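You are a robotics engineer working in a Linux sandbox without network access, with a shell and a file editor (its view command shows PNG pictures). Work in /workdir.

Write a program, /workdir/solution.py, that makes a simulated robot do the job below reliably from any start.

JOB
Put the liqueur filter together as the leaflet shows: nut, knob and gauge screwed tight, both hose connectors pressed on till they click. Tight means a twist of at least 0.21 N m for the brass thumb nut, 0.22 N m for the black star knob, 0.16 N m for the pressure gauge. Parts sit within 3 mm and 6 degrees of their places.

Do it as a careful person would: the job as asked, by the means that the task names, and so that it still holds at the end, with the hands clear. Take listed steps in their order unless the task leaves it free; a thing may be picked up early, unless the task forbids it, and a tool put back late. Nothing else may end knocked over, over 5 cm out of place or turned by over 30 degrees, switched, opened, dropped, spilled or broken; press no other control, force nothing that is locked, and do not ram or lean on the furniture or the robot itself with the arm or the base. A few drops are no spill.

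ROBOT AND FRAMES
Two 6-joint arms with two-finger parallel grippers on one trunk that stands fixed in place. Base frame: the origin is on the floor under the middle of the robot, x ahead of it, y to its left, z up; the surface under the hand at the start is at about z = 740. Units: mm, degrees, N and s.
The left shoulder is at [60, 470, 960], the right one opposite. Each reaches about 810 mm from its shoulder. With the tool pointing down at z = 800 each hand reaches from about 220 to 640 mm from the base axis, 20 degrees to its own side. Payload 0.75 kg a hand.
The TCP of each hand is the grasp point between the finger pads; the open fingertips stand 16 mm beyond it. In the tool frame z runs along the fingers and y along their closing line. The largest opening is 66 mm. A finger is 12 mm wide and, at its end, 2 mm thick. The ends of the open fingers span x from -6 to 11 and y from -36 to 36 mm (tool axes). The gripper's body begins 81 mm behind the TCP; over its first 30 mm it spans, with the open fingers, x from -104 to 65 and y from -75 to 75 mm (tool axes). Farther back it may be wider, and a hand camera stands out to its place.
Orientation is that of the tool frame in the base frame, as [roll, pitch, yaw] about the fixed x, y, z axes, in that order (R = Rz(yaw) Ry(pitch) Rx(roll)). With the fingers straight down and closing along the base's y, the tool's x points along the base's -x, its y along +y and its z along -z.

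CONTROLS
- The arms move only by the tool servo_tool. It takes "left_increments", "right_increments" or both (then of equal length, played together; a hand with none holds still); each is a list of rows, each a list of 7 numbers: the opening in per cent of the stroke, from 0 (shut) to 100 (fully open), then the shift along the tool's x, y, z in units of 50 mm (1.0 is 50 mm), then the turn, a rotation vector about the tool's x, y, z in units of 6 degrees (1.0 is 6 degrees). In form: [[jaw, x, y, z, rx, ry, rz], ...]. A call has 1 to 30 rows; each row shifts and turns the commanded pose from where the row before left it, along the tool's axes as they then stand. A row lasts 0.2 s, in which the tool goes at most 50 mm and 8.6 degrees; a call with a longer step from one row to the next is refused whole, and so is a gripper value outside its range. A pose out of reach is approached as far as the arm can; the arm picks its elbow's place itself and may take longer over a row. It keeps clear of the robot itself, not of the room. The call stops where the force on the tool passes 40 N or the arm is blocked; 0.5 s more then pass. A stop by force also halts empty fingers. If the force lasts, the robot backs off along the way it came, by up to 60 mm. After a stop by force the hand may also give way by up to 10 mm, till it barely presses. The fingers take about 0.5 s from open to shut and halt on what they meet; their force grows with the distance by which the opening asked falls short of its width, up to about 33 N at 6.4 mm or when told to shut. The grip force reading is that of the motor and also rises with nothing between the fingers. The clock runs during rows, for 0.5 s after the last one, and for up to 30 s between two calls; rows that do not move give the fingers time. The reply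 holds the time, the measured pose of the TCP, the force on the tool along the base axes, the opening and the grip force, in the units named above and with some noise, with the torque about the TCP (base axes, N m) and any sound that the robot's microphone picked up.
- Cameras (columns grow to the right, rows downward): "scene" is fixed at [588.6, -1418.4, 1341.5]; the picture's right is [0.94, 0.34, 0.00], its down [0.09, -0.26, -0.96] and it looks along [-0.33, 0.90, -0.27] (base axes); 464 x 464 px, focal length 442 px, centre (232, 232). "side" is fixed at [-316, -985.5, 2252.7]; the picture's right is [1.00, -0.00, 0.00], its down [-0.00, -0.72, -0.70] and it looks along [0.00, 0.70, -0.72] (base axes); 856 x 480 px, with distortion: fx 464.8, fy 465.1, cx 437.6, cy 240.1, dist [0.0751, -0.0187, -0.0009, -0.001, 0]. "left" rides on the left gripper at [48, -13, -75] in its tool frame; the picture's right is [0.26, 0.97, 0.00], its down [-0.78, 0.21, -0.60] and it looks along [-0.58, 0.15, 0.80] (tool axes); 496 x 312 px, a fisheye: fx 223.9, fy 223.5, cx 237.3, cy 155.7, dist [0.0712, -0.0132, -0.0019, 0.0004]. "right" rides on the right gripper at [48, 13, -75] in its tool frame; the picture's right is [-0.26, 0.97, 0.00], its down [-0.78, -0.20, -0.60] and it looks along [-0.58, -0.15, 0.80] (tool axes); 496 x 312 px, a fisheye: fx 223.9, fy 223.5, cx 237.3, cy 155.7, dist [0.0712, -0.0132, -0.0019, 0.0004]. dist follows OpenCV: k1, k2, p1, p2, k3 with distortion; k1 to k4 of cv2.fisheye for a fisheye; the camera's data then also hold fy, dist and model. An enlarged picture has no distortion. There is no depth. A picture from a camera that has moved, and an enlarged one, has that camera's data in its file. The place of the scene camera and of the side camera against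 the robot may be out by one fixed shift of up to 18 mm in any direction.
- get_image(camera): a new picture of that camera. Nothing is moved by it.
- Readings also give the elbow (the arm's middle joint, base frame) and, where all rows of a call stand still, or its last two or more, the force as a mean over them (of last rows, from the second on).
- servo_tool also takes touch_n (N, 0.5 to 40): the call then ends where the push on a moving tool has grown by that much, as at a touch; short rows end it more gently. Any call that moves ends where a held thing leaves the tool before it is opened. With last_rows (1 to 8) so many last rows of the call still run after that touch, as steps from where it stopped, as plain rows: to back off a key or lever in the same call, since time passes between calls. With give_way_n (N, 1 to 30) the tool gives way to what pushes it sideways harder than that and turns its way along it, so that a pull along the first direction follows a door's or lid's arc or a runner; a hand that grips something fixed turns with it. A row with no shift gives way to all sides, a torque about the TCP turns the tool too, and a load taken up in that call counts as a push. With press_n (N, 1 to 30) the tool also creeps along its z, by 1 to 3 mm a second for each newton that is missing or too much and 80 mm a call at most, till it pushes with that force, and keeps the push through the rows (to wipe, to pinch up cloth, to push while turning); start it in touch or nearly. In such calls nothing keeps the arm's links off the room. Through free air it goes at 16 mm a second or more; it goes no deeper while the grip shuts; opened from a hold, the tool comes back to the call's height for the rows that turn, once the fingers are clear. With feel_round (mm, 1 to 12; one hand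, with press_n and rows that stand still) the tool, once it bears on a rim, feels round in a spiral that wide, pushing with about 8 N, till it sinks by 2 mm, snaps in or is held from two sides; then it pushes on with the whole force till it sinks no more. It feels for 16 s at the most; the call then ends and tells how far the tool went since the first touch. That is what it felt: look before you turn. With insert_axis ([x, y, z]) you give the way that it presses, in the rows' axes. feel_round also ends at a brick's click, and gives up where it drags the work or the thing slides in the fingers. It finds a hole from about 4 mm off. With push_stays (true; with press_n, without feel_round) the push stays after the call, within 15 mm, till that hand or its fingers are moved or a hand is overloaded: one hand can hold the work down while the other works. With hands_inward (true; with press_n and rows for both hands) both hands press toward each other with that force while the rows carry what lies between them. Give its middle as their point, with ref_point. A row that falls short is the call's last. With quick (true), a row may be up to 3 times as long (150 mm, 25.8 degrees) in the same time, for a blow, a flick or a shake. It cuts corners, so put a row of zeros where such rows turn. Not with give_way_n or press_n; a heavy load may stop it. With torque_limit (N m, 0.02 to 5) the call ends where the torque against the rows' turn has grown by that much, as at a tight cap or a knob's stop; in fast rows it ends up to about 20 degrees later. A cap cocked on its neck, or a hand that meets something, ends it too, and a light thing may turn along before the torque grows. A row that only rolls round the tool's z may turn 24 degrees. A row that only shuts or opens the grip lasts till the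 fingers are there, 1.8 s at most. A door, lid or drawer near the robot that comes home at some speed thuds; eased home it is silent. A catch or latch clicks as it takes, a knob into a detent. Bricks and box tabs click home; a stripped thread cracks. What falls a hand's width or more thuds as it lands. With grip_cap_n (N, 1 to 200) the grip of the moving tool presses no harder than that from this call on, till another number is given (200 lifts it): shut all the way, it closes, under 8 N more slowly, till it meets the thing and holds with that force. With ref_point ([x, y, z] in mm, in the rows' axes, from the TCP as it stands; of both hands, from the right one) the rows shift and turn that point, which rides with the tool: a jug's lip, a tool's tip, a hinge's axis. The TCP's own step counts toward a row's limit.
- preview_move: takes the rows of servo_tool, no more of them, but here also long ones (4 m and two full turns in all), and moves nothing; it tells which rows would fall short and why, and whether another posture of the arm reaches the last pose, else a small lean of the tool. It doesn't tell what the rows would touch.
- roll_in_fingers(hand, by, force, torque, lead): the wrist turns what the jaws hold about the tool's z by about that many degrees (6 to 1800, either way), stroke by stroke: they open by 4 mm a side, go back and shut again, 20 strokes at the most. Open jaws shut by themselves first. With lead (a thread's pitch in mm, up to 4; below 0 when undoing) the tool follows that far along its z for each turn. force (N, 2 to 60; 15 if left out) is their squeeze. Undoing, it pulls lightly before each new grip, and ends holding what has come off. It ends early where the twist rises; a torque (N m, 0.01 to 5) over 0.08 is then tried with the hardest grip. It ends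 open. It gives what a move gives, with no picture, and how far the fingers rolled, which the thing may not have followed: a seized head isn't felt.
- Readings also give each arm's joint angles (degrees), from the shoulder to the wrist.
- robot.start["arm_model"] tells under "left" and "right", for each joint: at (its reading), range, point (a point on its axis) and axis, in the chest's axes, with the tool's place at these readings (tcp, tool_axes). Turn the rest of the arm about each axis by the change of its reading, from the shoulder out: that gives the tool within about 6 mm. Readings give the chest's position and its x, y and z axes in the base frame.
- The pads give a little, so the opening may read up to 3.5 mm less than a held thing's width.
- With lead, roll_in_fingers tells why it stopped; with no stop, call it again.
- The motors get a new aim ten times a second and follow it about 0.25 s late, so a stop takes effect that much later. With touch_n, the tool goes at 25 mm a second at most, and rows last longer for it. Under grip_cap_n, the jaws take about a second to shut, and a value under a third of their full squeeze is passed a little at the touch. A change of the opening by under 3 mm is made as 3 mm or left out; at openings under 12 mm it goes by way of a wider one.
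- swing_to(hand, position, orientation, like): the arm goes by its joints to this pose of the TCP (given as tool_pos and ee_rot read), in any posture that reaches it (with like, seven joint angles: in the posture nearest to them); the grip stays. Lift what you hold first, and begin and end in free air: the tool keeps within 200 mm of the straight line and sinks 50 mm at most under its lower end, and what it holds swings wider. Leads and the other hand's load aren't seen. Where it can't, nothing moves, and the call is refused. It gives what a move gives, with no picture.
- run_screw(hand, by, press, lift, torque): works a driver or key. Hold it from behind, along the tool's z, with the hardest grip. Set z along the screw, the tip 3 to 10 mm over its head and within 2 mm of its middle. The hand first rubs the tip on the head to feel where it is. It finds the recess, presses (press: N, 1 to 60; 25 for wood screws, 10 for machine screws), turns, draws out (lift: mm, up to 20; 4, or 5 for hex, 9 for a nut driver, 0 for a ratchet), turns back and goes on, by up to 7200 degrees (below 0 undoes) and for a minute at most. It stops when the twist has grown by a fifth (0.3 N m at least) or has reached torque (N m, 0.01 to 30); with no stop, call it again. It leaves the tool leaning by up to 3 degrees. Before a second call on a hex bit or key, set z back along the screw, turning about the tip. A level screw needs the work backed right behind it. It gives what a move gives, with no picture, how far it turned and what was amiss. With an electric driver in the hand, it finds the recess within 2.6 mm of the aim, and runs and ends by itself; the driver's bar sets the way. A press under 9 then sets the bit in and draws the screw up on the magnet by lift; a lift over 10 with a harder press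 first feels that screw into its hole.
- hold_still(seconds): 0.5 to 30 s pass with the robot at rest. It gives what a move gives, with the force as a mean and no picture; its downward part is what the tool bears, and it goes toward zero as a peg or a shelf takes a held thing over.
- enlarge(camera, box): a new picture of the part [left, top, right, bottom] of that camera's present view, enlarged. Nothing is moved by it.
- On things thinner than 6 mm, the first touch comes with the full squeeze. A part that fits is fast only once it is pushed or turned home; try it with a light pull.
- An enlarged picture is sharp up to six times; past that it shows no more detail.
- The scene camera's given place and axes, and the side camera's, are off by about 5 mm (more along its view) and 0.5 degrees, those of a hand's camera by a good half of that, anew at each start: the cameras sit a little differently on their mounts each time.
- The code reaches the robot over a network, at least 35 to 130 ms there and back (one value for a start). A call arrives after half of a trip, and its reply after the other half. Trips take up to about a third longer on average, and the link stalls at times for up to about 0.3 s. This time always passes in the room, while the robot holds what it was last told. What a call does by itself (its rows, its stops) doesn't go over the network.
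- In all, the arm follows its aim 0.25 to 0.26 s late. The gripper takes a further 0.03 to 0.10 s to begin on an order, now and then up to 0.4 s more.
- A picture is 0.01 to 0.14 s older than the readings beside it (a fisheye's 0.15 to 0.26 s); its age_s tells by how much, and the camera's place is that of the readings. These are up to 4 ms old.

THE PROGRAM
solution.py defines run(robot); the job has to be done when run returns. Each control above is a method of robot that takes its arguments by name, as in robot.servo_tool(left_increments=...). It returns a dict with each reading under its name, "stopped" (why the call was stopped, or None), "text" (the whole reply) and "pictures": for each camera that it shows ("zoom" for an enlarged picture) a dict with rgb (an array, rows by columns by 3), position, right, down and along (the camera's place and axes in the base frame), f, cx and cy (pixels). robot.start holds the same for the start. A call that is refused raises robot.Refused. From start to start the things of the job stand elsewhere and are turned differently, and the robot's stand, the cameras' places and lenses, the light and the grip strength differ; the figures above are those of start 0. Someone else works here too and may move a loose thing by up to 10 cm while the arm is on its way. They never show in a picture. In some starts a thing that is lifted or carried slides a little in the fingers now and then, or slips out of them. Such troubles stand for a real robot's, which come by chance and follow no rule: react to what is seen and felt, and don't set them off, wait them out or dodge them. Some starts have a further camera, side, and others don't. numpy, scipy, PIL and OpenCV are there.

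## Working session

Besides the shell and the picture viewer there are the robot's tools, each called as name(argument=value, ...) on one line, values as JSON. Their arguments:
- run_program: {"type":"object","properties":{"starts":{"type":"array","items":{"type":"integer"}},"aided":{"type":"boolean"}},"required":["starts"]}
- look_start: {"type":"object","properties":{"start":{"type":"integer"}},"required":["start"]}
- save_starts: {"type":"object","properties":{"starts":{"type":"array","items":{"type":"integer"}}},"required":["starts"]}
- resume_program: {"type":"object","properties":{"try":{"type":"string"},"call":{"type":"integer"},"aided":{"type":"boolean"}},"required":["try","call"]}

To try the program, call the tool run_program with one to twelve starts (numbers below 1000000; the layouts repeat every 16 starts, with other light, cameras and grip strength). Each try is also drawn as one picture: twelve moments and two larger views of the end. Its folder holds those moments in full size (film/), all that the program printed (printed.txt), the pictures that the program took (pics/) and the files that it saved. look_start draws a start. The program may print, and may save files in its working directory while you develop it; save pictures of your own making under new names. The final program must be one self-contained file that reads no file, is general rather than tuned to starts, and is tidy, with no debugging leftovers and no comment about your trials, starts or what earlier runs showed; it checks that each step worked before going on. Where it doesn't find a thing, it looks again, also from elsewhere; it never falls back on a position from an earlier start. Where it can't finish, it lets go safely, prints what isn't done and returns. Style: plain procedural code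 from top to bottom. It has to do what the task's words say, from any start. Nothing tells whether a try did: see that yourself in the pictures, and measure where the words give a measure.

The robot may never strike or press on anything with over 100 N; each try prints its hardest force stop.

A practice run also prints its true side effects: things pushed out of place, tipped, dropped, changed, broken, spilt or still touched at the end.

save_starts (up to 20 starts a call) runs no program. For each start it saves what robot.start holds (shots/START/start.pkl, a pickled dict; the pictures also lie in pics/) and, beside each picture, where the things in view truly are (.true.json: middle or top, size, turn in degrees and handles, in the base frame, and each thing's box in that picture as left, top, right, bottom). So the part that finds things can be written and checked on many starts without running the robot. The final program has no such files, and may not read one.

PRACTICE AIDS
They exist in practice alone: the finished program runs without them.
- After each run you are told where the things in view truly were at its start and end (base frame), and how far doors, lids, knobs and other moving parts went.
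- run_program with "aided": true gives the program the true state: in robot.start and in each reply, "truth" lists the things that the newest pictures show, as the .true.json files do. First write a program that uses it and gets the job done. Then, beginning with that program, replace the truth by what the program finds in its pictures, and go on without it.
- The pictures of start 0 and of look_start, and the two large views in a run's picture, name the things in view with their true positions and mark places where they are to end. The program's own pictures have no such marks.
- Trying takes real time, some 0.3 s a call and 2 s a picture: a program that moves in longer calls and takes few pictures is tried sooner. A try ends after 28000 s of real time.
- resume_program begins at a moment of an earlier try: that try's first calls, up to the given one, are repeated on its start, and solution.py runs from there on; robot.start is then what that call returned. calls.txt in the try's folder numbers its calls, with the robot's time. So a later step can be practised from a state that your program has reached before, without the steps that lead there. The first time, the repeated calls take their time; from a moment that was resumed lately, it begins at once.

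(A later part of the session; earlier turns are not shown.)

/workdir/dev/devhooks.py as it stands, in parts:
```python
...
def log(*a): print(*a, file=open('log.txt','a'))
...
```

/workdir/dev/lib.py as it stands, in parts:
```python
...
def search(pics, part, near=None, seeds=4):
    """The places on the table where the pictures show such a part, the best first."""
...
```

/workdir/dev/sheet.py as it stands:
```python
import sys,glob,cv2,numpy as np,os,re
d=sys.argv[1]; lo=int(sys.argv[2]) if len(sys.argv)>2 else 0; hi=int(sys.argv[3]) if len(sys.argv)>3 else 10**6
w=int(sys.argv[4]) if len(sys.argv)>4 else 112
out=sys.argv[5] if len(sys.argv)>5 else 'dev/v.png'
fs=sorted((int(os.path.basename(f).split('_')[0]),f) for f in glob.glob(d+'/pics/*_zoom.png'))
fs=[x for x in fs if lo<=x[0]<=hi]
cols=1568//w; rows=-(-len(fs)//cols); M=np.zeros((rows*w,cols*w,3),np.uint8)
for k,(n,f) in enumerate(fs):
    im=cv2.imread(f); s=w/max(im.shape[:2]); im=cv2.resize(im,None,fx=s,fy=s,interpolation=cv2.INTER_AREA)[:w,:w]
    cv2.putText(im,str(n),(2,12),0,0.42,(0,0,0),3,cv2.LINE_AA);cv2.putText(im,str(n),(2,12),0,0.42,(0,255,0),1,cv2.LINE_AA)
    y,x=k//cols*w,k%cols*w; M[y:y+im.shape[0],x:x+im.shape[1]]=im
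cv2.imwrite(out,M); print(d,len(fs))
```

```bash
cd /workdir && cat dev/src/s5_parts.py dev/src/s6_plan.py; python3 dev/sheet.py runs/043_start2001 105 99999 390
```

```text
# ---------------------------------------------------------------- the loose parts

BOARD, LOOK, LET_GO = 9.0, 65.0, 9.0
BOARDS = [((125, 120), []), ((125, 85), [(x, y) for x in (-82, 82) for y in (-40, 40)])]


def lathe(rims, walls, solids):
    """A round part's edges: rims (z, radius), walls (z0, z1, r0, r1) and solids (z0, z1, radius)."""
    return shape_of([(0, 0, *rim) for rim in rims], [(0, 0, *wall) for wall in walls], (), [(0, 0, *s) for s in solids])


def knob_shape():
    shape = lathe((), (), [(5.9, 17.8, 17.1), (17.8, 20.8, 14.4)])
    lobes = 1 + 0.05 * np.cos(np.radians(36 * np.arange(60)))
    rims = [circle(r * lobes, z, 60) for z, r in ((5.9, 18.05), (17.8, 18.0), (20.8, 15.2))]
    shape.points = np.vstack(rims)
    shape.tangents = np.vstack([unit(np.roll(rim, -1, 0) - np.roll(rim, 1, 0)) for rim in rims])
    return shape


def washer_skin(height, inner, outer):
    faces = [(z, inner + share * (outer - inner), facing, None) for z, facing in ((height, 90), (0, -90)) for share in (0.3, 0.75)]
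    return faces + [(height / 2, outer, 0, None)]


# bulk: round sections (z0, z1, radius). skin: rings (z, radius, upward slant of the normal, colour if not the part's own).
# signs: patches of colour that give it away (colour, height over the table, radius, z in the part).
# holds: (z, width, offset from the axis, least and most lean, cost). drops: by how much it may be let go above its place.
# regrip: z and width of the hold by which it is screwed or pressed home. tight: the twist that it needs.
RING = Bag(name="ring", shape=lathe([(7.5, 29.6), (8, 24.3), (0.5, 23.65)], [], []), bulk=[(0, 8, 30)],
           skin=washer_skin(8, 24, 30), signs=[(None, 12, 30, 4)], two_sided=True, drops=range(6, 17, 2),
           holds=[(z, 6, side * 27, 0, 50, cost) for z, cost in ((6.5, 0), (8.0, 1), (9.5, 4)) for side in (1, -1)])
DISC = Bag(name="disc", shape=lathe([(9.7, 21.8), (0.3, 21.8), (10, 6.45)], [(1, 9, 21.85, 21.85)], [(0, 9.7, 21.75)]), bulk=[(0, 10, 22)],
           skin=washer_skin(10, 6.4, 22), signs=[(None, 15, 22, 7)], two_sided=True, drops=range(2, 71, 6),
           holds=[(6.5, 44, 0, 0, 50, 0), (8.0, 44, 0, 0, 50, 0.5), (9.5, 44, 0, 0, 50, 2)])
NUT = Bag(name="nut", shape=lathe([(13, 15.6), (13, 6.3), (0.7, 16)], [(1, 12, 16, 16)], [(0, 12.8, 15.7)]), bulk=[(0, 13, 16)],
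          skin=washer_skin(13, 6.4, 16), signs=[(None, 17, 16, 9)], two_sided=True, drops=(4,),
          holds=[(7.5, 32, 0, 0, 50, 0), (10.0, 32, 0, 0, 50, 0.5)], regrip=(10.0, 32), tight=0.21)
BELL = Bag(name="bell", shape=lathe([(110.5, 14), (110.55, 3.6), (95.3, 14), (92.95, 28.55), (90, 28.6), (4.5, 28.65), (0, 28.5)],
                                    [(96, 110, 14, 14), (5, 89, 28.5, 28.5)], [(90, 110.5, 14), (90, 92.95, 28.55)]),
           bulk=[(0, 93, 28.6), (93, 111, 14)],
           skin=[(111, 10, 90, "steel"), (107, 14, 0, "steel"), (100, 14, 0, "steel"), (94, 19, 75, "steel"), (92, 26, 60, "steel")]
           + [(z, 28.6, 0, "glass") for z in (16, 36, 56, 76)] + [(2.5, 28.6, 0, "steel")],
           signs=[("steel", 104, 28, 96), ("glass", 34, 32, 48)], two_sided=False, drops=(0,),
           holds=[(105.5, 28, 0, 0, 60, 0.5), (62.0, 57, 0, 55, 135, 3)])
KNOB = Bag(name="knob", shape=knob_shape(), bulk=[(0, 6, 13), (6, 21, 19)],
           skin=[(21, 6, 90, None), (21, 14, 80, None), (16, 18, 0, None), (8, 18, 0, None), (5.7, 16, -90, None), (0, 8, -90, "brass")],
           signs=[(None, 22, 18, 14)], two_sided=False, drops=(3,),
           holds=[(12.0, 35.5, 0, 0, 135, 0), (15.0, 35.5, 0, 0, 50, 0.5)], regrip=(14.0, 36.5), tight=0.22)
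GAUGE = Bag(name="gauge", shape=lathe([(31.8, 17.75), (31.1, 19.45), (15.5, 19.9), (0, 9.9)], [(15.5, 30, 19.85, 19.85), (0, 15, 9.9, 9.9)],
                                      [(15.5, 31.1, 19.6), (0, 15.5, 9.9)]), bulk=[(0, 15, 10), (15, 32, 20)],
            skin=[(32, 9, 90, "steel"), (32, 16.5, 90, "steel"), (32, 18, 90, "steel"), (25, 20, 5, "steel"), (3, 10, -25, "brass"), (9, 10, -35, "brass")],
            signs=[("white", 36, 19, 30), ("brass", 24, 10, 6)], two_sided=False, drops=(2,),
            holds=[(23.0, 40, 0, 0, 135, 0), (27.0, 40, 0, 0, 60, 0.5)], regrip=(24.0, 40), tight=0.16)
PLUG = Bag(name="plug", shape=lathe([(0, 10.9), (0, 7.1), (22, 8), (45, 4.0), (45, 2.9)],
                                    [(0, 19, 10.9, 10.9), (19, 22, 10.9, 8), (24, 31, 5.3, 4.1), (31, 38, 5.3, 4.1), (38, 45, 5.3, 4.1)],
                                    [(0, 19, 10.9), (19, 22, 8), (22, 45, 4.1)]), bulk=[(0, 20, 11), (20, 45, 5)],
           skin=[(2, 10.9, 0, None), (10, 10.9, 0, None), (17, 10.9, 0, None), (21, 8.5, 60, None)] + [(z, 4, 0, "steel") for z in (28, 35, 42)],
           signs=[(None, 18, 12, 10)], two_sided=False, drops=(0,),
           holds=[(11.0, 22, 0, 0, 135, 0), (14.0, 22, 0, 0, 65, 0.5)], regrip=(28.0, 10))

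# Ways in which a part may hang askew on its pin: tilt, offset and height over its place.
ASKEW = {"ring": [(6, 4, 3), (10, 9, 5), (10, 15, 5)], "plug": [(3, 0, 0)] + [(tilt, 0, 6 + tilt / 8) for tilt in range(4, 29, 4)]}


def list_parts():
    """The parts in the leaflet's order, each with its place on the base and the height from which it goes on."""
    rows = [("red seal ring", RING, "coral", (0, 0, PLATE + 2), ROD_TOP + 12)]
    for k, colour in enumerate(("sky", "brown", "sky", "yellow", "sky", "white", "sky")):
        name = "blue spacer disc" if colour == "sky" else colour + " filter pad"
        rows.append((name, DISC, colour, (0, 0, BOSS + 10 * k), ROD_TOP + 12))
    rows += [("brass thumb nut", NUT, "brass", (0, 0, BOSS + 70), ROD_TOP + 12),
             ("clear filter bell", BELL, "steel", (0, 0, PLATE + 10), ROD_TOP + 12),
             ("black star knob", KNOB, "black", (0, 0, PLATE + 121), ROD_TOP + 12),
             ("pressure gauge", GAUGE, "white", (*STUD, PLATE + 2), PLATE + 35)]
    rows += [(colour + " hose connector", PLUG, colour, (*NIPPLE[colour], PLATE + 2), PLATE + 35) for colour in NIPPLE]
    return [Bag(name=name, kind=kind, colour=colour, place=np.array(place, float), hover=hover, T=None, near=None, fitted=False, shunned=[])
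            for name, kind, colour, place, hover in rows]
# ---------------------------------------------------------------- room to move

def surface(bulk):
    """Points all over a stack of round sections (z0, z1, radius)."""
    rings = [circle(r, z, 3 + r) for z0, z1, r in bulk for z in np.linspace(z0, z1, int(2 + (z1 - z0) / 7))]
    return np.vstack(rings + [circle(r / 2, z1, 5) for _, z1, r in bulk if r > 9])


def flat_blocks():
    """The boards and the base's plate, each as its pose, half length, half width and height."""
    return [(board.T, *board.half, BOARD) for board in S.boards] + ([] if S.base is None else [(S.base, 90, 57.5, PLATE)])


def surroundings(without=None):
    """What the hands have to keep off: points on the parts and on the pins and pegs, and blocks."""
    points = [carry(part.T, surface(part.kind.bulk)) for part in S.parts if part is not without and part.T is not None]
    points += [carry(board.T, surface([(BOARD, BOARD + 9, 3.5)]) + [x, y, 0]) for board in S.boards for x, y in board.pegs]
    blocks = flat_blocks() + [(upright([-40, 0, TABLE]), 225, 580, 105)]
    if any(part.T is None and part.kind is BELL for part in S.parts):
        blocks.append((upright([450, 0, TABLE]), 260, 900, ROD_TOP + 5))
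    if S.base is not None:
        blocks += [(S.base @ pose(about_z(way), 0), 21.3, 8.8, BOSS) for way in range(0, 180, 45)]
        points.append(carry(S.base, surface([(BOSS, SHOULDER, 4.8), (SHOULDER, ROD_TOP, 2.7)])))
        points += [carry(S.base, surface([(PLATE + 4, PLATE + 12, 4.7)]) + [x, y, 0]) for x, y in (STUD, *NIPPLE.values())]
    return Bag(points=np.vstack(points + [np.zeros((0, 3))]), blocks=blocks)


def outside(*overs):
    """Distance from a box, given by how far a point lies beyond each pair of its faces."""
    return np.sqrt(sum(np.maximum(over, 0) ** 2 for over in overs)) + np.minimum(np.maximum.reduce(overs), 0)


def off_hand(arm, p, inner, outer):
    """Distance of points (tool frame) from the hand, with the fingers anywhere between two openings."""
    x, y, z = p[..., 0], abs(p[..., 1]), p[..., 2]
    back = 16 - z
    finger = outside(abs(back - 48) - 48, 0.94 * (abs(x - 2) - np.clip(6 + 0.365 * back, 6, 30)),
                     np.maximum(inner / 2 - y, 0.96 * (y - outer / 2 - np.clip(2.5 + 0.28 * back, 2.5, 22))))
    rail = outside(abs(x) - 21, y - 75, abs(z + 94) - 13)
    wrist = outside(abs(x + 10) - 45, y - 35, abs(z + 175) - 70)
    camera = length(p - np.float32([53, -14.5 * arm.side, -82])) - 12.5
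    stalk = outside(abs(x - 35) - 15, y - 18, abs(z + 92) - 6)
    dummy = outside(abs(0.906 * (x + 87.4) - 0.423 * (z + 115)) - 21, y - 21, abs(0.423 * (x + 87.4) + 0.906 * (z + 115)) - 12)
    return np.minimum.reduce([finger, rail, wrist, camera, stalk, dummy])


def hand_points(arm, inner, outer):
    """Points along the hand's edges."""
    points = [[2 + a * min(6 + 0.365 * back, 30), b * y, 16 - back] for back in (0, 4, 9, 15, 24, 40, 63)
              for y in (inner / 2, outer / 2 + 2.5 + 0.28 * back) for a in (1, -1) for b in (1, -1)]
    points += [[x, y, z] for x in (21, -21) for y in (-75, -38, 0, 38, 75) for z in (-81, -107)]
    points += [[x, y, z] for x, z in ((-101.5, -96), (-111.5, -117), (35, -150), (35, -235), (-45, -235)) for y in (-21, 21)]
    return np.vstack([points, [53, -14.5 * arm.side, -82] + 12.5 * unit([[1, 0, 0], [1, 0, 0.5], [1, 0, 1], [0.5, 0, 1], [0, 0, 1]])])


def off_blocks(room, p):
    high, short = p[..., 2] - TABLE, np.interp(p[..., 1], GRID[0, :, 1], S.back) - 6 - p[..., 0]
    gaps = [high, outside(short, high - 92), np.maximum(short, 0.45 * high + 0.9 * short), 740 - p[..., 0]]
    for T, half_x, half_y, top in room.blocks:
        local = (p - T[:3, 3]) @ T[:3, :3]
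        gaps.append(outside(abs(local[..., 0]) - half_x, abs(local[..., 1]) - half_y, local[..., 2] - top))
    return np.minimum.reduce(gaps)


def clearance(arm, room, poses, inner, outer):
    """The least gap around the hand at each pose. Fingertips may come closer to a flat top than the rest."""
    edges = hand_points(arm, inner, outer)
    gaps = (off_blocks(room, carry(poses, edges)) + np.clip(edges[:, 2] / 8 + 1, -4, 3)).min(-1)
    centres = backed(poses, 70)[:, :3, 3]
    low, high = centres.min(0) - 150, centres.max(0) + 150
    near = room.points[((room.points > low) & (room.points < high)).all(1)]
    if len(near):
        gaps = np.minimum(gaps, off_hand(arm, carry(inverse(poses), near).astype(np.float32), inner, outer).min(-1))
    return gaps


def path_cost(arm, room, path, inner, outer, least=4.0):
    """Rates several candidate paths at once; path holds one stack of poses for each of their stations."""
    joints = joints_for(arm, np.array(path))
    cost = strain(joints).max(0) + np.where(np.ptp(joints, axis=0)[:, 3:].max(1) > 60, np.inf, 0)
    gaps = np.full(len(cost), np.inf)
    for poses in path:
        live = np.isfinite(cost) & (gaps >= least)
        if live.any():
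            gaps[live] = np.minimum(gaps[live], clearance(arm, room, poses[live], inner, outer))
    return np.where(gaps >= least, cost + (np.maximum(11 - gaps, 0) / 4.5) ** 2, np.inf)


def load_clearance(room, kind, poses):
    """The least gap around a carried part at each of its poses."""
    gaps = off_blocks(room, carry(poses, surface(kind.bulk))).min(-1)
    if len(room.points):
        local = carry(inverse(poses), room.points)
        for z0, z1, r in kind.bulk:
            gaps = np.minimum(gaps, outside(length(local[..., :2]) - r, abs(local[..., 2] - (z0 + z1) / 2) - (z1 - z0) / 2).min(-1))
    return gaps


def travel(arm, goal, **options):
    """Goes to a pose in free air by the joints, arching as high over the things on the table as is needed."""
    room, start, end = surroundings(arm.held), arm.q, joints_for(arm, goal)
    share = np.linspace(0, 1, 201)[:, None]
    best = None
    for lift in (0, 4, 8, 13, 19, 26, 34):
        ramp = min(0.3, lift / (2 * lift + abs(end - start)[:3].max() + 1e-6)) + 1e-6
        path = (start + (end - start) * np.clip((share - 0.7 * ramp) / (1 - 1.4 * ramp), 0, 1)
                + lift * np.clip(np.minimum(share, 1 - share) / ramp, 0, 1) * [0, -1, 0.55, 0, 0.3, 0])
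        path = np.clip(path, np.minimum(JOINT_LOW, np.minimum(start, end)), np.maximum(JOINT_HIGH, np.maximum(start, end)))
        poses = forward(arm, path[::4] + arm.fix[:6])
        gaps = clearance(arm, room, poses, arm.width, arm.width)
        if arm.held:
            gaps = np.minimum(gaps, load_clearance(room, arm.held.kind, poses @ arm.G))
        away = [length(poses[:, :3, 3] - poses[k, :3, 3]) for k in (0, -1)]
        spare = (gaps - np.minimum(25, np.minimum(gaps[0] + 0.1 * away[0], gaps[-1] + 0.1 * away[1]) - 4)).min()
        if best is None or spare > best[0]:
            best = spare, path
        if spare >= 0:
            break
    if best[0] < -15:
        raise Trouble("no free way was found for the arm")
    poses, joints, last = forward(arm, best[1]), [], arm.read
    for k in range(1, len(poses)):
        far, wide = gap(last, poses[k + 1]) if k + 1 < len(poses) else (99, 99)
        if far > (30 if arm.held else 38) or wide > 7:
            joints.append(best[1][k])
            last = poses[k]
    return follow(arm, joints, 45.0, **options)


def park(arm):
    goal = pose(pointing(0, 5), [290, 500 * arm.side, 1010])
    if gap(tool(arm), goal)[0] > 40:
        travel(arm, goal, rest=0)


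def take_turn(arm):
    """Gets the other hand out of the way."""
    S.busy = other(arm)
    park(other(arm))
    S.busy = arm


# ---------------------------------------------------------------- choosing grips

HEADINGS = np.arange(0.0, 360.0, 7.5)
DETOUR = 8.0


def grip_at(arm, z, width, lean, aside=0.0, ahead=2.0, cost=0.0):
    """A way to hold a part. G is the part's pose in the tool's frame."""
    R = pointing(0, lean)
    return Bag(arm=arm, G=inverse(pose(R, [0, 0, z] - R @ [ahead, aside * arm.side, 12])), lean=lean, z=z, width=width, cost=cost)


def grips(kind):
    """Ways to hold a part, best first. A camera that looks along a part's axis can't tell its tilt."""
    found = []
    for arm in S.arms:
        for z, width, aside, least, most, cost in kind.holds:
            for lean in np.arange(-most, most + 1, 5.0):
                blind = 0 if kind in (RING, DISC) else 2.5 * np.exp(-((lean + 38) / 25) ** 2)
                if least <= abs(lean) and (abs(lean) < 70 or lean % 15 == 0):
                    found.append(grip_at(arm, z, width, lean, aside, cost=cost + blind + 0.01 * np.clip(lean, 0, 50)))
    return sorted(found, key=lambda grip: grip.cost + abs(grip.lean) / 10)


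def around(T, G, headings=HEADINGS):
    """Tool poses that hold a round part at T, from all sides."""
    return T @ pose(about_z(headings), 0) @ inverse(G)


def best_way(grip, room, poses, stations, openings):
    """The best of several tool poses, each with a path through the stations. Upright and level hands are preferred.

    openings lists by how much the fingers open beyond the part, with the least gap allowed and a cost."""
    tilt = 180 - tilt_of(poses)
    cost = np.where((tilt < 92) & (abs(poses[:, 2, 1]) < 0.6), (tilt / 31) ** 2 + (poses[:, 2, 1] / 0.25) ** 2, np.inf)
    poses, cost, best = poses[np.isfinite(cost)], cost[np.isfinite(cost)], None
    for play, least, extra in openings:
        if len(poses) and (best is None or best.cost > cost.min() + extra + 2):
            opening = min(grip.width + play, STROKE)
            total = path_cost(grip.arm, room, stations(poses), grip.width - 2, opening, least) + cost + extra
            if total.min() < (best.cost if best else np.inf):
                best = Bag(T=poses[total.argmin()], cost=total.min(), opening=opening)
    return best


def way_to_take(part, T, grip, room):
    headings = (60 * np.arange(6)[:, None] + [-8, 0, 8]).ravel() if part.kind is KNOB else HEADINGS
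    return best_way(grip, room, around(T, grip.G, headings), lambda poses: [backed(poses, back) for back in (0, 12, 30, LOOK)]
                    + [shifted(poses, up * UP) for up in (20, 55)], ((20, 4, 0), (12, 3, 1.5), (7, 0.5, 4)))


def way_to_put(T, rise, grip, G, room, least=4.0):
    """The best way to lower a held part to T from that far above, let go of it and come back up."""
    return best_way(grip, room, around(T, G), lambda poses: [shifted(poses, up * UP) for up in np.linspace(0, rise, int(2 + rise / 14))],
                    [(LET_GO, least, 0)])


def way_to_fit(part, grip, G, room, least=4.0):
    """As way_to_put, at the part's place on the base; a part on the rod may be let go above its place."""
    x, y, z = part.place
    best = None
    for drop in part.kind.drops:
        if drop == part.kind.drops[0] or z + drop < SHOULDER - 14:
            way = way_to_put(S.base @ upright([x, y, z + drop]), part.hover - z - drop, grip, G, room, least)
            if way and (best is None or way.cost + drop / 25 < best.cost):
                best = Bag(T=way.T, cost=way.cost + drop / 25, drop=drop)
            elif best:
                break
    return best


def turning_arc(arm, room, T, G, width, least, elbow):
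    """The longest run of headings over which the hand can turn a part at T, that far off other things, its elbow that much bent."""
    headings = np.arange(0.0, 360.0, 3.0)
    poses = around(T, G, headings)
    cost = path_cost(arm, room, [poses, shifted(poses, -2 * UP), shifted(poses, 15 * UP)], width - 2, width + LET_GO, least)
    q = joints_for(arm, poses)
    linked = np.isfinite(cost + np.roll(cost, 1)) & (abs(q - np.roll(q, 1, 0)).max(1) < 12) & (q[:, 2] > elbow)
    best, run = (0, 0), 0
    for k in range(2 * len(headings)):
        run = min(run + 1, len(headings) - 1) if linked[k % len(headings)] else 0
        best = max(best, (run, k))
    return 3.0 * best[1] - 3.0 * best[0], 3.0 * best[1]


def cheapest(options, *legs):
    """The grip for which all legs together cost least, with the way for each leg."""
    best = None
    for grip in options:
        ways, cost = [], grip.cost
        for leg in legs:
            if cost < (best.cost if best else np.inf):
                ways.append(leg(grip))
                cost += ways[-1].cost if ways[-1] else np.inf
        if cost < (best.cost if best else np.inf):
            best = Bag(grip=grip, ways=ways, cost=cost, stop=None)
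    return best


def remembered(leg):
    known = {}
    return lambda grip: known[id(grip)] if id(grip) in known else known.setdefault(id(grip), leg(grip))


def free_spots(room, radius):
    """Flat, open places on the table or a board, the handiest for both arms first."""
    spots = GRID[::3, ::3].reshape(-1, 3).copy()
    space = CELL * cv2.distanceTransform(np.pad(np.uint8(S.bare), 1), cv2.DIST_L2, 5)[1:-1:3, 1:-1:3].ravel() - 10
    for T, half_x, half_y, top in flat_blocks():
        local = abs(carry(inverse(T), spots))
        beyond = outside(local[:, 0] - half_x, local[:, 1] - half_y)
        if top == BOARD:
            spots[beyond < 0, 2] += BOARD
            beyond = np.where(abs(beyond) > radius + 6, 40 + abs(beyond), 0)
        space = np.minimum(space, beyond)
    space = np.minimum(space, length(spots[:, None, :2] - room.points[::4, :2]).min(1))
    reach = np.max([length(spots[:, :2] - arm.shoulder[:2]) for arm in S.arms], axis=0)
    cost = np.where((space > radius + 16) & (spots[:, 0] > 260) & (reach < 950), reach - 2 * np.minimum(space - radius, 60), np.inf)
    chosen = []
    for k in np.argsort(cost):
        if np.isfinite(cost[k]) and len(chosen) < 8 and all(length(spots[k] - spot) > 75 for spot in chosen):
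            chosen.append(spots[k])
    return chosen


def stops_for(part, room):
    """Poses in which a part may be put down to be taken anew: standing, or if it doesn't stand now, lying any way round."""
    radius, height = max(r for _, _, r in part.kind.bulk), part.kind.bulk[-1][1]
    stops = [[upright(spot)] for spot in free_spots(room, radius)]
    if part.T[2, 2] < 0.5 and not part.kind.two_sided:
        stops += [[pose(about_z(way) @ about_y(90), spot + radius * UP) @ upright(-height / 2 * UP) for way in range(0, 360, 30)]
                  for spot in free_spots(room, max(radius, 0.45 * height))]
    return stops


def plan_carry(part):
    """How to take a part and where to bring it: to its place, or to a spot from where another grip gets it there."""
    room, options = surroundings(part), grips(part.kind)
    take = remembered(lambda grip: way_to_take(part, part.T, grip, room))
    fit_on = remembered(lambda grip: way_to_fit(part, grip, grip.G, room))
    for grip in options:
        grip.cost += 3 * part.shunned.count((grip.arm.name, grip.lean))
    best = cheapest(options, take, fit_on)
    if best and best.cost < DETOUR + 4:
        return best
    fallback, tried = None, 0
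    for stops in stops_for(part, room):
        if tried >= 3:
            break
        worked = False
        for stop in stops:
            second = cheapest([grip for grip in options if abs(grip.lean) <= 90], lambda grip: way_to_take(part, stop, grip, room), fit_on)
            first = (second or not fallback) and cheapest(options, take, lambda grip: way_to_put(stop, 40, grip, grip.G, room))
            if first:
                first.stop, first.cost = stop, first.cost + (second.cost if second else np.inf) + DETOUR
                fallback, worked = fallback or first, worked or bool(second)
                if second and (not best or first.cost < best.cost):
                    best = first
        tried += worked
    if not (best or fallback):
        raise Trouble("no way was found to take it and bring it to its place")
    return best or fallback
runs/043_start2001 6
```

View /workdir/dev/v.png

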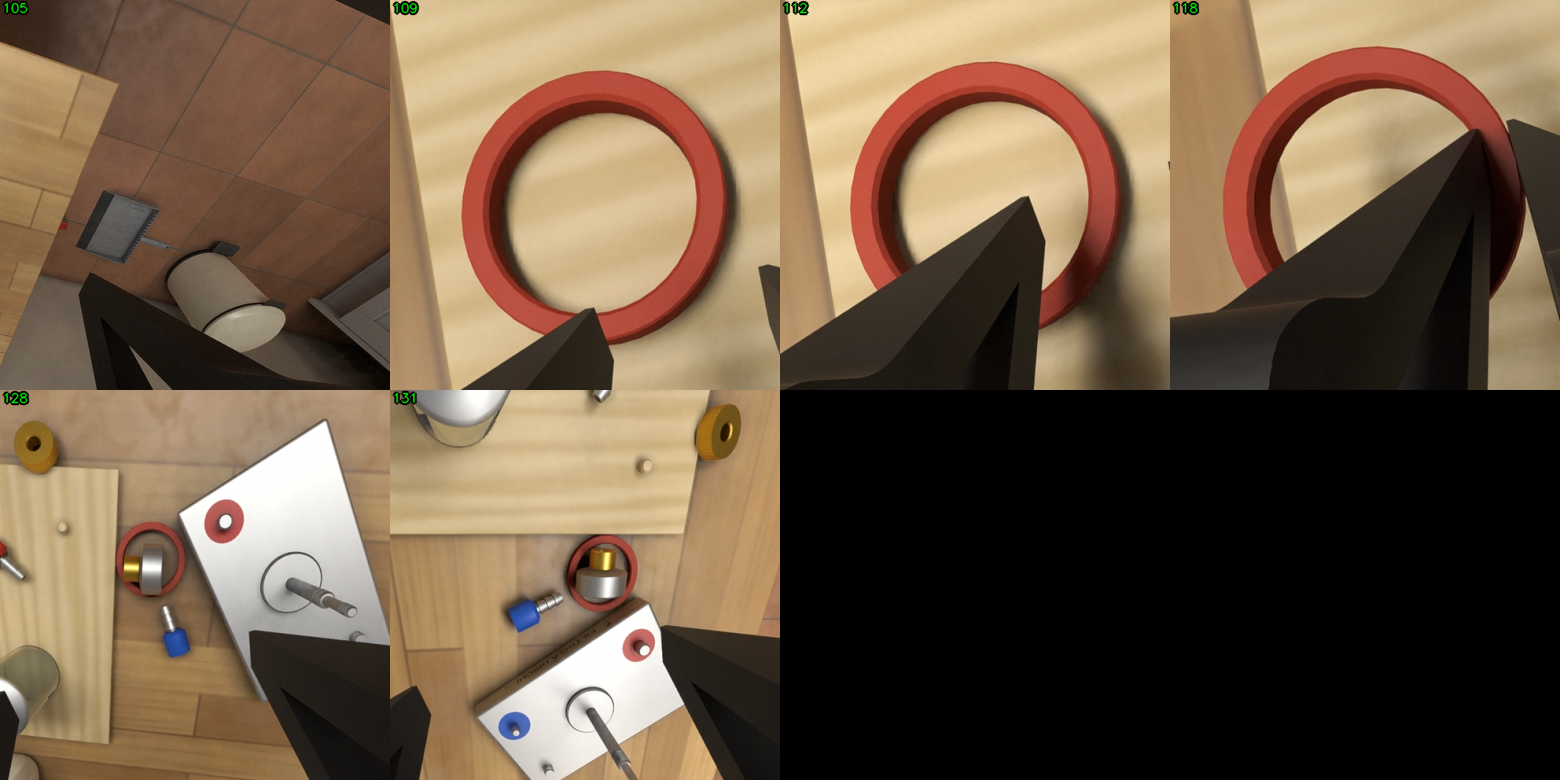

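```bash
cd /workdir && grep -B32 -A8 "did not click" runs/043_start3014/log.txt | cut -c1-150; echo ......; grep -B16 -A6 "isn't between" runs/043_start4011/log.txt | cut -c1-150; python3 - <<'E'
import glob,re
for f in sorted(glob.glob('/workdir/runs/043_*/log.txt')):
    tw=[];out=[];last=[];cl=0
    for l in open(f):
        if l.startswith('TWIST'): tw.append(float(l.split()[1]))
        elif l.startswith('TIGHT True'): last.append((min(tw[-2:])-float(l.split()[3])))
        elif l.startswith('DONE') and last: out.append('%s %.2f/%.2f'%(l.split()[-2],*last[-2:])); last=[]
        cl+=bool(re.search("heard.*(snap|click)",l))
    print(f.split('start')[1][:4],out,'clicks',cl)
E
```

```text
BASE (array([396.1, -15.6, 739.7]), np.float64(2.4), array([0., 0.])) []
  1094 1620s r glide<reach_round<press_home r6 T[ 69.4 -37.3  99.8] F[ 0. -0.  1.] Tz0.06 w26.6  
PIN blue hose connector m0.16 s0.69 (array([ 1.3, -0.9,  8.1]), np.float64(1.3)) 
  1096 1624s r glide<reach_round<press_home r7 T[ 69.3 -27.1  71.6] F[-3. -4. -0.] Tz-0.06 w26.6  
  1097 1626s r settle<centre<reach_round r3 T[ 68.2 -28.8  74. ] F[ 5.  5. -2.] Tz0.07 w26.6  
  1098 1628s r set_jaw<set_upright<press_home r5 T[ 67.1 -29.4  73.3] F[ 3.  3. -0.] Tz0.04 w10.1  
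  1099 1629s r weigh<set_upright<press_home r1 T[ 67.2 -29.5  73.3] F[4. 5. 2.] Tz-0.01 w10.1  
  1100 1630s r creep<set_upright<press_home r2 T[ 67.1 -29.5  73.3] F[5. 5. 1.] Tz-0.01 w10.1  
  1101 1631s r creep<set_upright<press_home r2 T[ 67.  -29.6  73.3] F[2. 1. 1.] Tz-0.07 w10.1  
  1102 1632s r creep<set_upright<press_home r2 T[ 66.7 -29.6  73.3] F[ 1.  0. -0.] Tz-0.06 w10.1  
  1103 1633s r creep<set_upright<press_home r2 T[ 66.4 -29.8  74.4] F[-3. -4. -0.] Tz-0.03 w10.1  
  1104 1634s r steer<set_upright<press_home r2 T[ 63.4 -21.9  79.6] F[ 1.  1. -0.] Tz-0.01 w10.1  
  1105 1635s r steer<set_upright<press_home r2 T[ 64.7 -25.4  79.8] F[-1. -1. -0.] Tz-0.05 w10.1  
  1106 1636s r steer<set_upright<press_home r2 T[ 64.7 -26.7  79.5] F[-3. -3.  0.] Tz-0.04 w10.1  
  1107 1638s r set_jaw<set_upright<press_home r3 T[ 65.3 -26.2  79.6] F[-0. -0.  0.] Tz-0.01 w9.6  
  1108 1639s r bear<press_home<fit_in r5 T[ 64.4 -27.   77.8] F[2. 3. 8.] Tz-0.01 w9.6  
  1109 1641s r bear<press_home<fit_in r4 T[ 64.4 -27.   77.8] F[-2. -1.  6.] Tz-0.05 w9.6  
  1110 1643s r bear<press_home<fit_in r6 T[ 64.3 -27.   77.7] F[ 4.  4. 12.] Tz-0.00 w9.6  
  1111 1644s r bear<press_home<fit_in r4 T[ 62.7 -24.5  76.6] F[ 1.  2. 14.] Tz0.04 w9.6  
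  1112 1646s r bear<press_home<fit_in r6 T[ 62.5 -24.2  76.3] F[-2. -1. 18.] Tz0.02 w9.6  
  1113 1648s r bear<press_home<fit_in r6 T[ 62.2 -23.6  76.3] F[ 2.  2. 21.] Tz-0.03 w9.6  
  1114 1649s r bear<press_home<fit_in r5 T[ 62.1 -23.4  76. ] F[-0.  1. 30.] Tz-0.03 w9.6  
  1115 1651s r bear<press_home<fit_in r4 T[ 62.1 -23.4  76. ] F[-1. -0. 30.] Tz0.07 w9.6  
  1116 1652s r bear<press_home<fit_in r5 T[ 62.  -23.2  76. ] F[-2. -2. 29.] Tz-0.04 w9.6  
  1117 1654s r bear<press_home<fit_in r5 T[ 62.3 -23.3  75.8] F[ 4.  5. 39.] Tz-0.03 w9.6  
  1118 1656s r bear<press_home<fit_in r6 T[ 62.2 -23.1  75.9] F[-5. -4. 29.] Tz0.08 w9.6  
  1119 1659s r bear<relax<press_home r13 T[ 61.7 -22.7  76.1] F[-2. -3.  8.] Tz-0.00 w9.6  
  1120 1661s r bear<relax<press_home r6 T[ 61.5 -22.9  76.2] F[ 0. -0.  2.] Tz-0.04 w9.6  
  1121 1662s r steer<press_home<fit_in r2 T[ 63.8 -24.8  75.5] F[0. 2. 1.] Tz-0.02 w9.6  
  1122 1663s r steer<press_home<fit_in r2 T[ 62.3 -25.5  76.4] F[-3. -3.  1.] Tz-0.05 w9.6  
  1123 1665s r set_jaw<press_home<fit_in r3 T[ 62.9 -26.4  76.6] F[-2. -2.  1.] Tz-0.03 w19.4  
  1124 1667s r glide<leave<press_home r7 T[ 60.5 -28.1 132. ] F[ 0.  0. -1.] Tz-0.04 w19.4  
TROUBLE it did not click press_home<fit_in
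  1125 1668s r glide<leave<free_hands r6 T[ 42.  -44.3 194. ] F[4. 5. 0.] Tz-0.01 w19.4  
  1126 1671s r travel<look_down_on<find_base r7 T[-38.9 -42.6 287.6] F[3. 5. 1.] Tz-0.03 w19.4  
  1127 1672s r set_jaw<look_down_on<find_base r3 T[-39.8 -43.2 287.8] F[2. 3. 1.] Tz-0.03 w66.0  
  1129 1676s r travel<look_down_on<sightings_of r10 T[ 37.4 -31.6 194.3] F[-0.  1.  1.] Tz0.05 w66.0  
BASE (array([396.7, -16.2, 739.2]), np.float64(2.3), array([0., 0.])) []
PIN blue hose connector m0.20 s0.67 (array([ 0.3, -0.4, 10.9]), np.float64(9.9)) 
BASE (array([396.5, -16.1, 739.3]), np.float64(2.3), array([0., 0.])) []
PIN blue hose connector m0.22 s0.69 (array([ 0.4, -0.5, 10.9]), np.float64(9.9)) 
......
  1181 1896s r glide<rise<let_go r5 T[-65.5 -20.1  84.6] F[ 5.  3. -2.] Tz-0.01 w30.8  
STATE on12 call 1181
BASE (array([455.9, -15.2, 740.1]), np.float64(174.1), array([-0., -0.])) []
PIN red hose connector m0.52 s0.70 (array([ 0. , -1. ,  2.1]), np.float64(2.2)) 
  1185 1902s r travel<park<take_turn r18 T[117.7 497.5 269.2] F[ 2.  0. -0.] Tz-0.05 w30.8  
  1186 1907s l travel<reach_round<press_home r20 T[-55.1 -55.9 129.9] F[-4.  3.  0.] Tz-0.00 w27.5  
BASE (array([455.9, -14.9, 740.3]), np.float64(174.3), array([ 0., -0.])) []
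  1188 1908s l glide<reach_round<press_home r5 T[-64.  -47.7  92. ] F[-4.  3.  0.] Tz-0.04 w27.5  
PIN red hose connector m0.37 s0.67 (array([-0.1, -0.2,  2.9]), np.float64(1.9)) 
  1190 1912s l glide<reach_round<press_home r7 T[-67.2 -32.2  68.1] F[-4.  4.  1.] Tz0.05 w27.5  
  1191 1913s l steer<settle<centre r2 T[-66.3 -31.5  67.3] F[ 1. -1.  0.] Tz0.02 w27.5  
  1192 1914s l steer<settle<centre r2 T[-63.7 -32.2  67.7] F[-5.  3.  1.] Tz0.05 w27.5  
  1193 1915s l steer<settle<centre r2 T[-64.5 -31.3  66.6] F[ 2. -1.  2.] Tz-0.03 w27.5  
  1194 1917s l set_jaw<set_upright<press_home r5 T[-65.2 -32.   65.8] F[ 2. -1.  1.] Tz-0.07 w19.2  
  1195 1918s l weigh<set_upright<press_home r1 T[-65.3 -32.   65.7] F[-1.  2.  6.] Tz-0.01 w19.2  
  1196 1919s l set_jaw<set_upright<press_home r3 T[-65.3 -31.9  65.6] F[ 2. -0.  8.] Tz-0.04 w18.4  
TROUBLE it isn't between the fingers check_grip<set_upright<press_home
  1197 1921s l bear<relax<free_hands r7 T[-65.8 -32.7  68.8] F[-6.  6. -1.] Tz0.05 w9.2  
  1198 1922s l bear<relax<free_hands r6 T[-65.9 -32.7  68.7] F[ 5. -2.  5.] Tz-0.04 w9.2  
  1199 1924s l bear<relax<free_hands r7 T[-65.7 -32.9  68.8] F[-0. -1. -5.] Tz-0.06 w9.2  
  1200 1926s l bear<relax<free_hands r6 T[-65.7 -33.   68.8] F[-2.  1. -0.] Tz0.04 w9.2  
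  1201 1928s l set_jaw<free_hands r3 T[-64.9 -33.4  69.7] F[-4.  3.  0.] Tz0.04 w18.1  
  1202 1930s l glide<leave<free_hands r7 T[-58.9 -66.3 116.8] F[ 5. -4. -1.] Tz-0.02 w18.1  
1023 ['nut 0.29/0.35', 'knob 0.34/0.46', 'gauge 0.26/0.23'] clicks 2
2001 [] clicks 0
2003 ['nut 0.33/0.31', 'knob 0.36/0.40', 'gauge 0.49/0.33'] clicks 2
2004 ['nut 0.30/0.33', 'knob 0.37/0.40', 'gauge 0.24/0.23'] clicks 2
2006 ['nut 0.33/0.36', 'knob 0.35/0.47', 'gauge 0.27/0.25'] clicks 2
3009 ['nut 0.31/0.37', 'knob 0.32/0.35', 'gauge 0.23/0.24'] clicks 2
3011 ['nut 0.30/0.35', 'knob 0.31/0.36', 'gauge 0.27/0.26'] clicks 2
3012 ['nut 0.31/0.34', 'knob 0.35/0.39', 'gauge 0.30/0.25'] clicks 2
3014 ['nut 0.32/0.31', 'knob 0.32/0.40', 'gauge 0.22/0.24'] clicks 2
4005 ['nut 0.31/0.38', 'knob 0.41/0.37', 'gauge 0.23/0.26'] clicks 2
4011 ['nut 0.33/0.33', 'knob 0.33/0.35', 'gauge 0.19/0.25'] clicks 2
4014 ['nut 0.32/0.38', 'knob 0.31/0.33', 'gauge 0.25/0.23'] clicks 2
```

```bash
cd /workdir && cat dev/b7.py; nproc; sed -n 1,120p dev/src/s3_vision.py | grep -n -A14 "^def in_sight\|^def closeup"
```

```text
from off import *
import time,glob
def world(n):
    D=load_sv(f'sv/{n}.pkl'); S.base,S.boards,Ts,S.bare,S.back=pickle.load(open(f'sv/w{n}.p','rb'))
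    for p,T in zip(S.parts,Ts): p.T=rested(p,T[None])[0]
    for a in S.arms: a.held=None
if __name__=='__main__':
  for n in sys.argv[1:] or [f[3:5] for f in sorted(glob.glob('sv/*.pkl'))]:
    world(n); t=time.time(); out=''
    for p in S.parts:
        for k in range(3):
            try: b=plan_carry(p)
            except Trouble: out+=f' {p.kind.name}:NONE'+(f'[{bearing(p.T[:3,2]):.0f}]' if p.T[2,2]<.5 else ''); break
            if p.kind is DISC and b.stop is None: break
            out+=(f' {p.kind.name[:2]}:' if k==0 else '>')+f'{b.grip.arm.name[0].upper()}{b.grip.lean:.0f}'+('~' if b.stop is not None and b.stop[2,2]<.5 else '')
            if b.stop is None: out+=f'({b.cost:.0f})'; break
            p.T=b.stop
        p.T=S.base@upright(p.place)
        try:
            if p.kind in (NUT,KNOB,GAUGE): b=plan_turning(p); out+=f'[T {b.grip.arm.name[0].upper()}{b.grip.lean} {b.last-b.first:.0f}]'
            if p.kind is PLUG:
                room=surroundings(p); options=[grip_at(arm,*PLUG.regrip,lean) for lean in (0,10,-10,20,-20,30,-30,45) for arm in S.arms]
                b=cheapest(options,lambda grip:way_in(grip,room,around(shifted(p.T,4*UP),grip.G))); out+=f'[P {b.grip.arm.name[0].upper()}{b.grip.lean}]' if b else '[P NONE]'
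        except Trouble: out+='[T NONE]'
    print(n,out,round(time.time()-t),flush=True)
2
68:def closeup(arm, points, margin=6):
69-    """An enlarged picture that takes in the given points."""
70-    uv = pixels(aimed_lens(arm, tool(arm)), points)
71-    size = arm.lens.size
72-    low, high = np.clip(uv.min(0) - margin, 0, size), np.clip(uv.max(0) + margin, 0, size)
73-    half = np.clip((high - low).max() / 2, 40, 130)
74-    middle = np.clip((low + high) / 2, half, size - half)
75-    box = [int(v) for v in (*(middle - half), *(middle + half))]
76-    return develop(arm, S.robot.enlarge(camera=arm.name, box=box)["pictures"]["zoom"])
77-
78-
79-def finger_hulls(width):
80-    """Corner points of the convex pieces of both fingers, in the tool's frame."""
81-    return [[[x, side * (width / 2 + y), z] for x0, x1, y0, y1, z in piece for x in (x0, x1) for y in (y0, y1)]
82-            for side in (1, -1) for piece in FINGER]
--
101:def in_sight(pic, uv):
102-    ok = (uv > 3).all(-1) & (uv < pic.size - 3).all(-1)
103-    at = np.where(ok[..., None], uv, 0).astype(int)
104-    return ok & ~pic.covered[at[..., 1], at[..., 0]]
105-
106-
107-def look_up(image, uv):
108-    uv = (uv - 0.5).astype(np.float32)
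109-    return cv2.remap(image, uv[..., 0], uv[..., 1], cv2.INTER_LINEAR, borderMode=cv2.BORDER_REPLICATE)
110-
111-
112-# ---------------------------------------------------------------- fitting shapes to edges
113-
114-def shape_of(rims=(), walls=(), lines=(), solids=(), block=None):
115-    """Rims (x, y, z, radius), round walls (x, y, z0, z1, r0, r1) and lines give edges; solids and a block hide them."""
```

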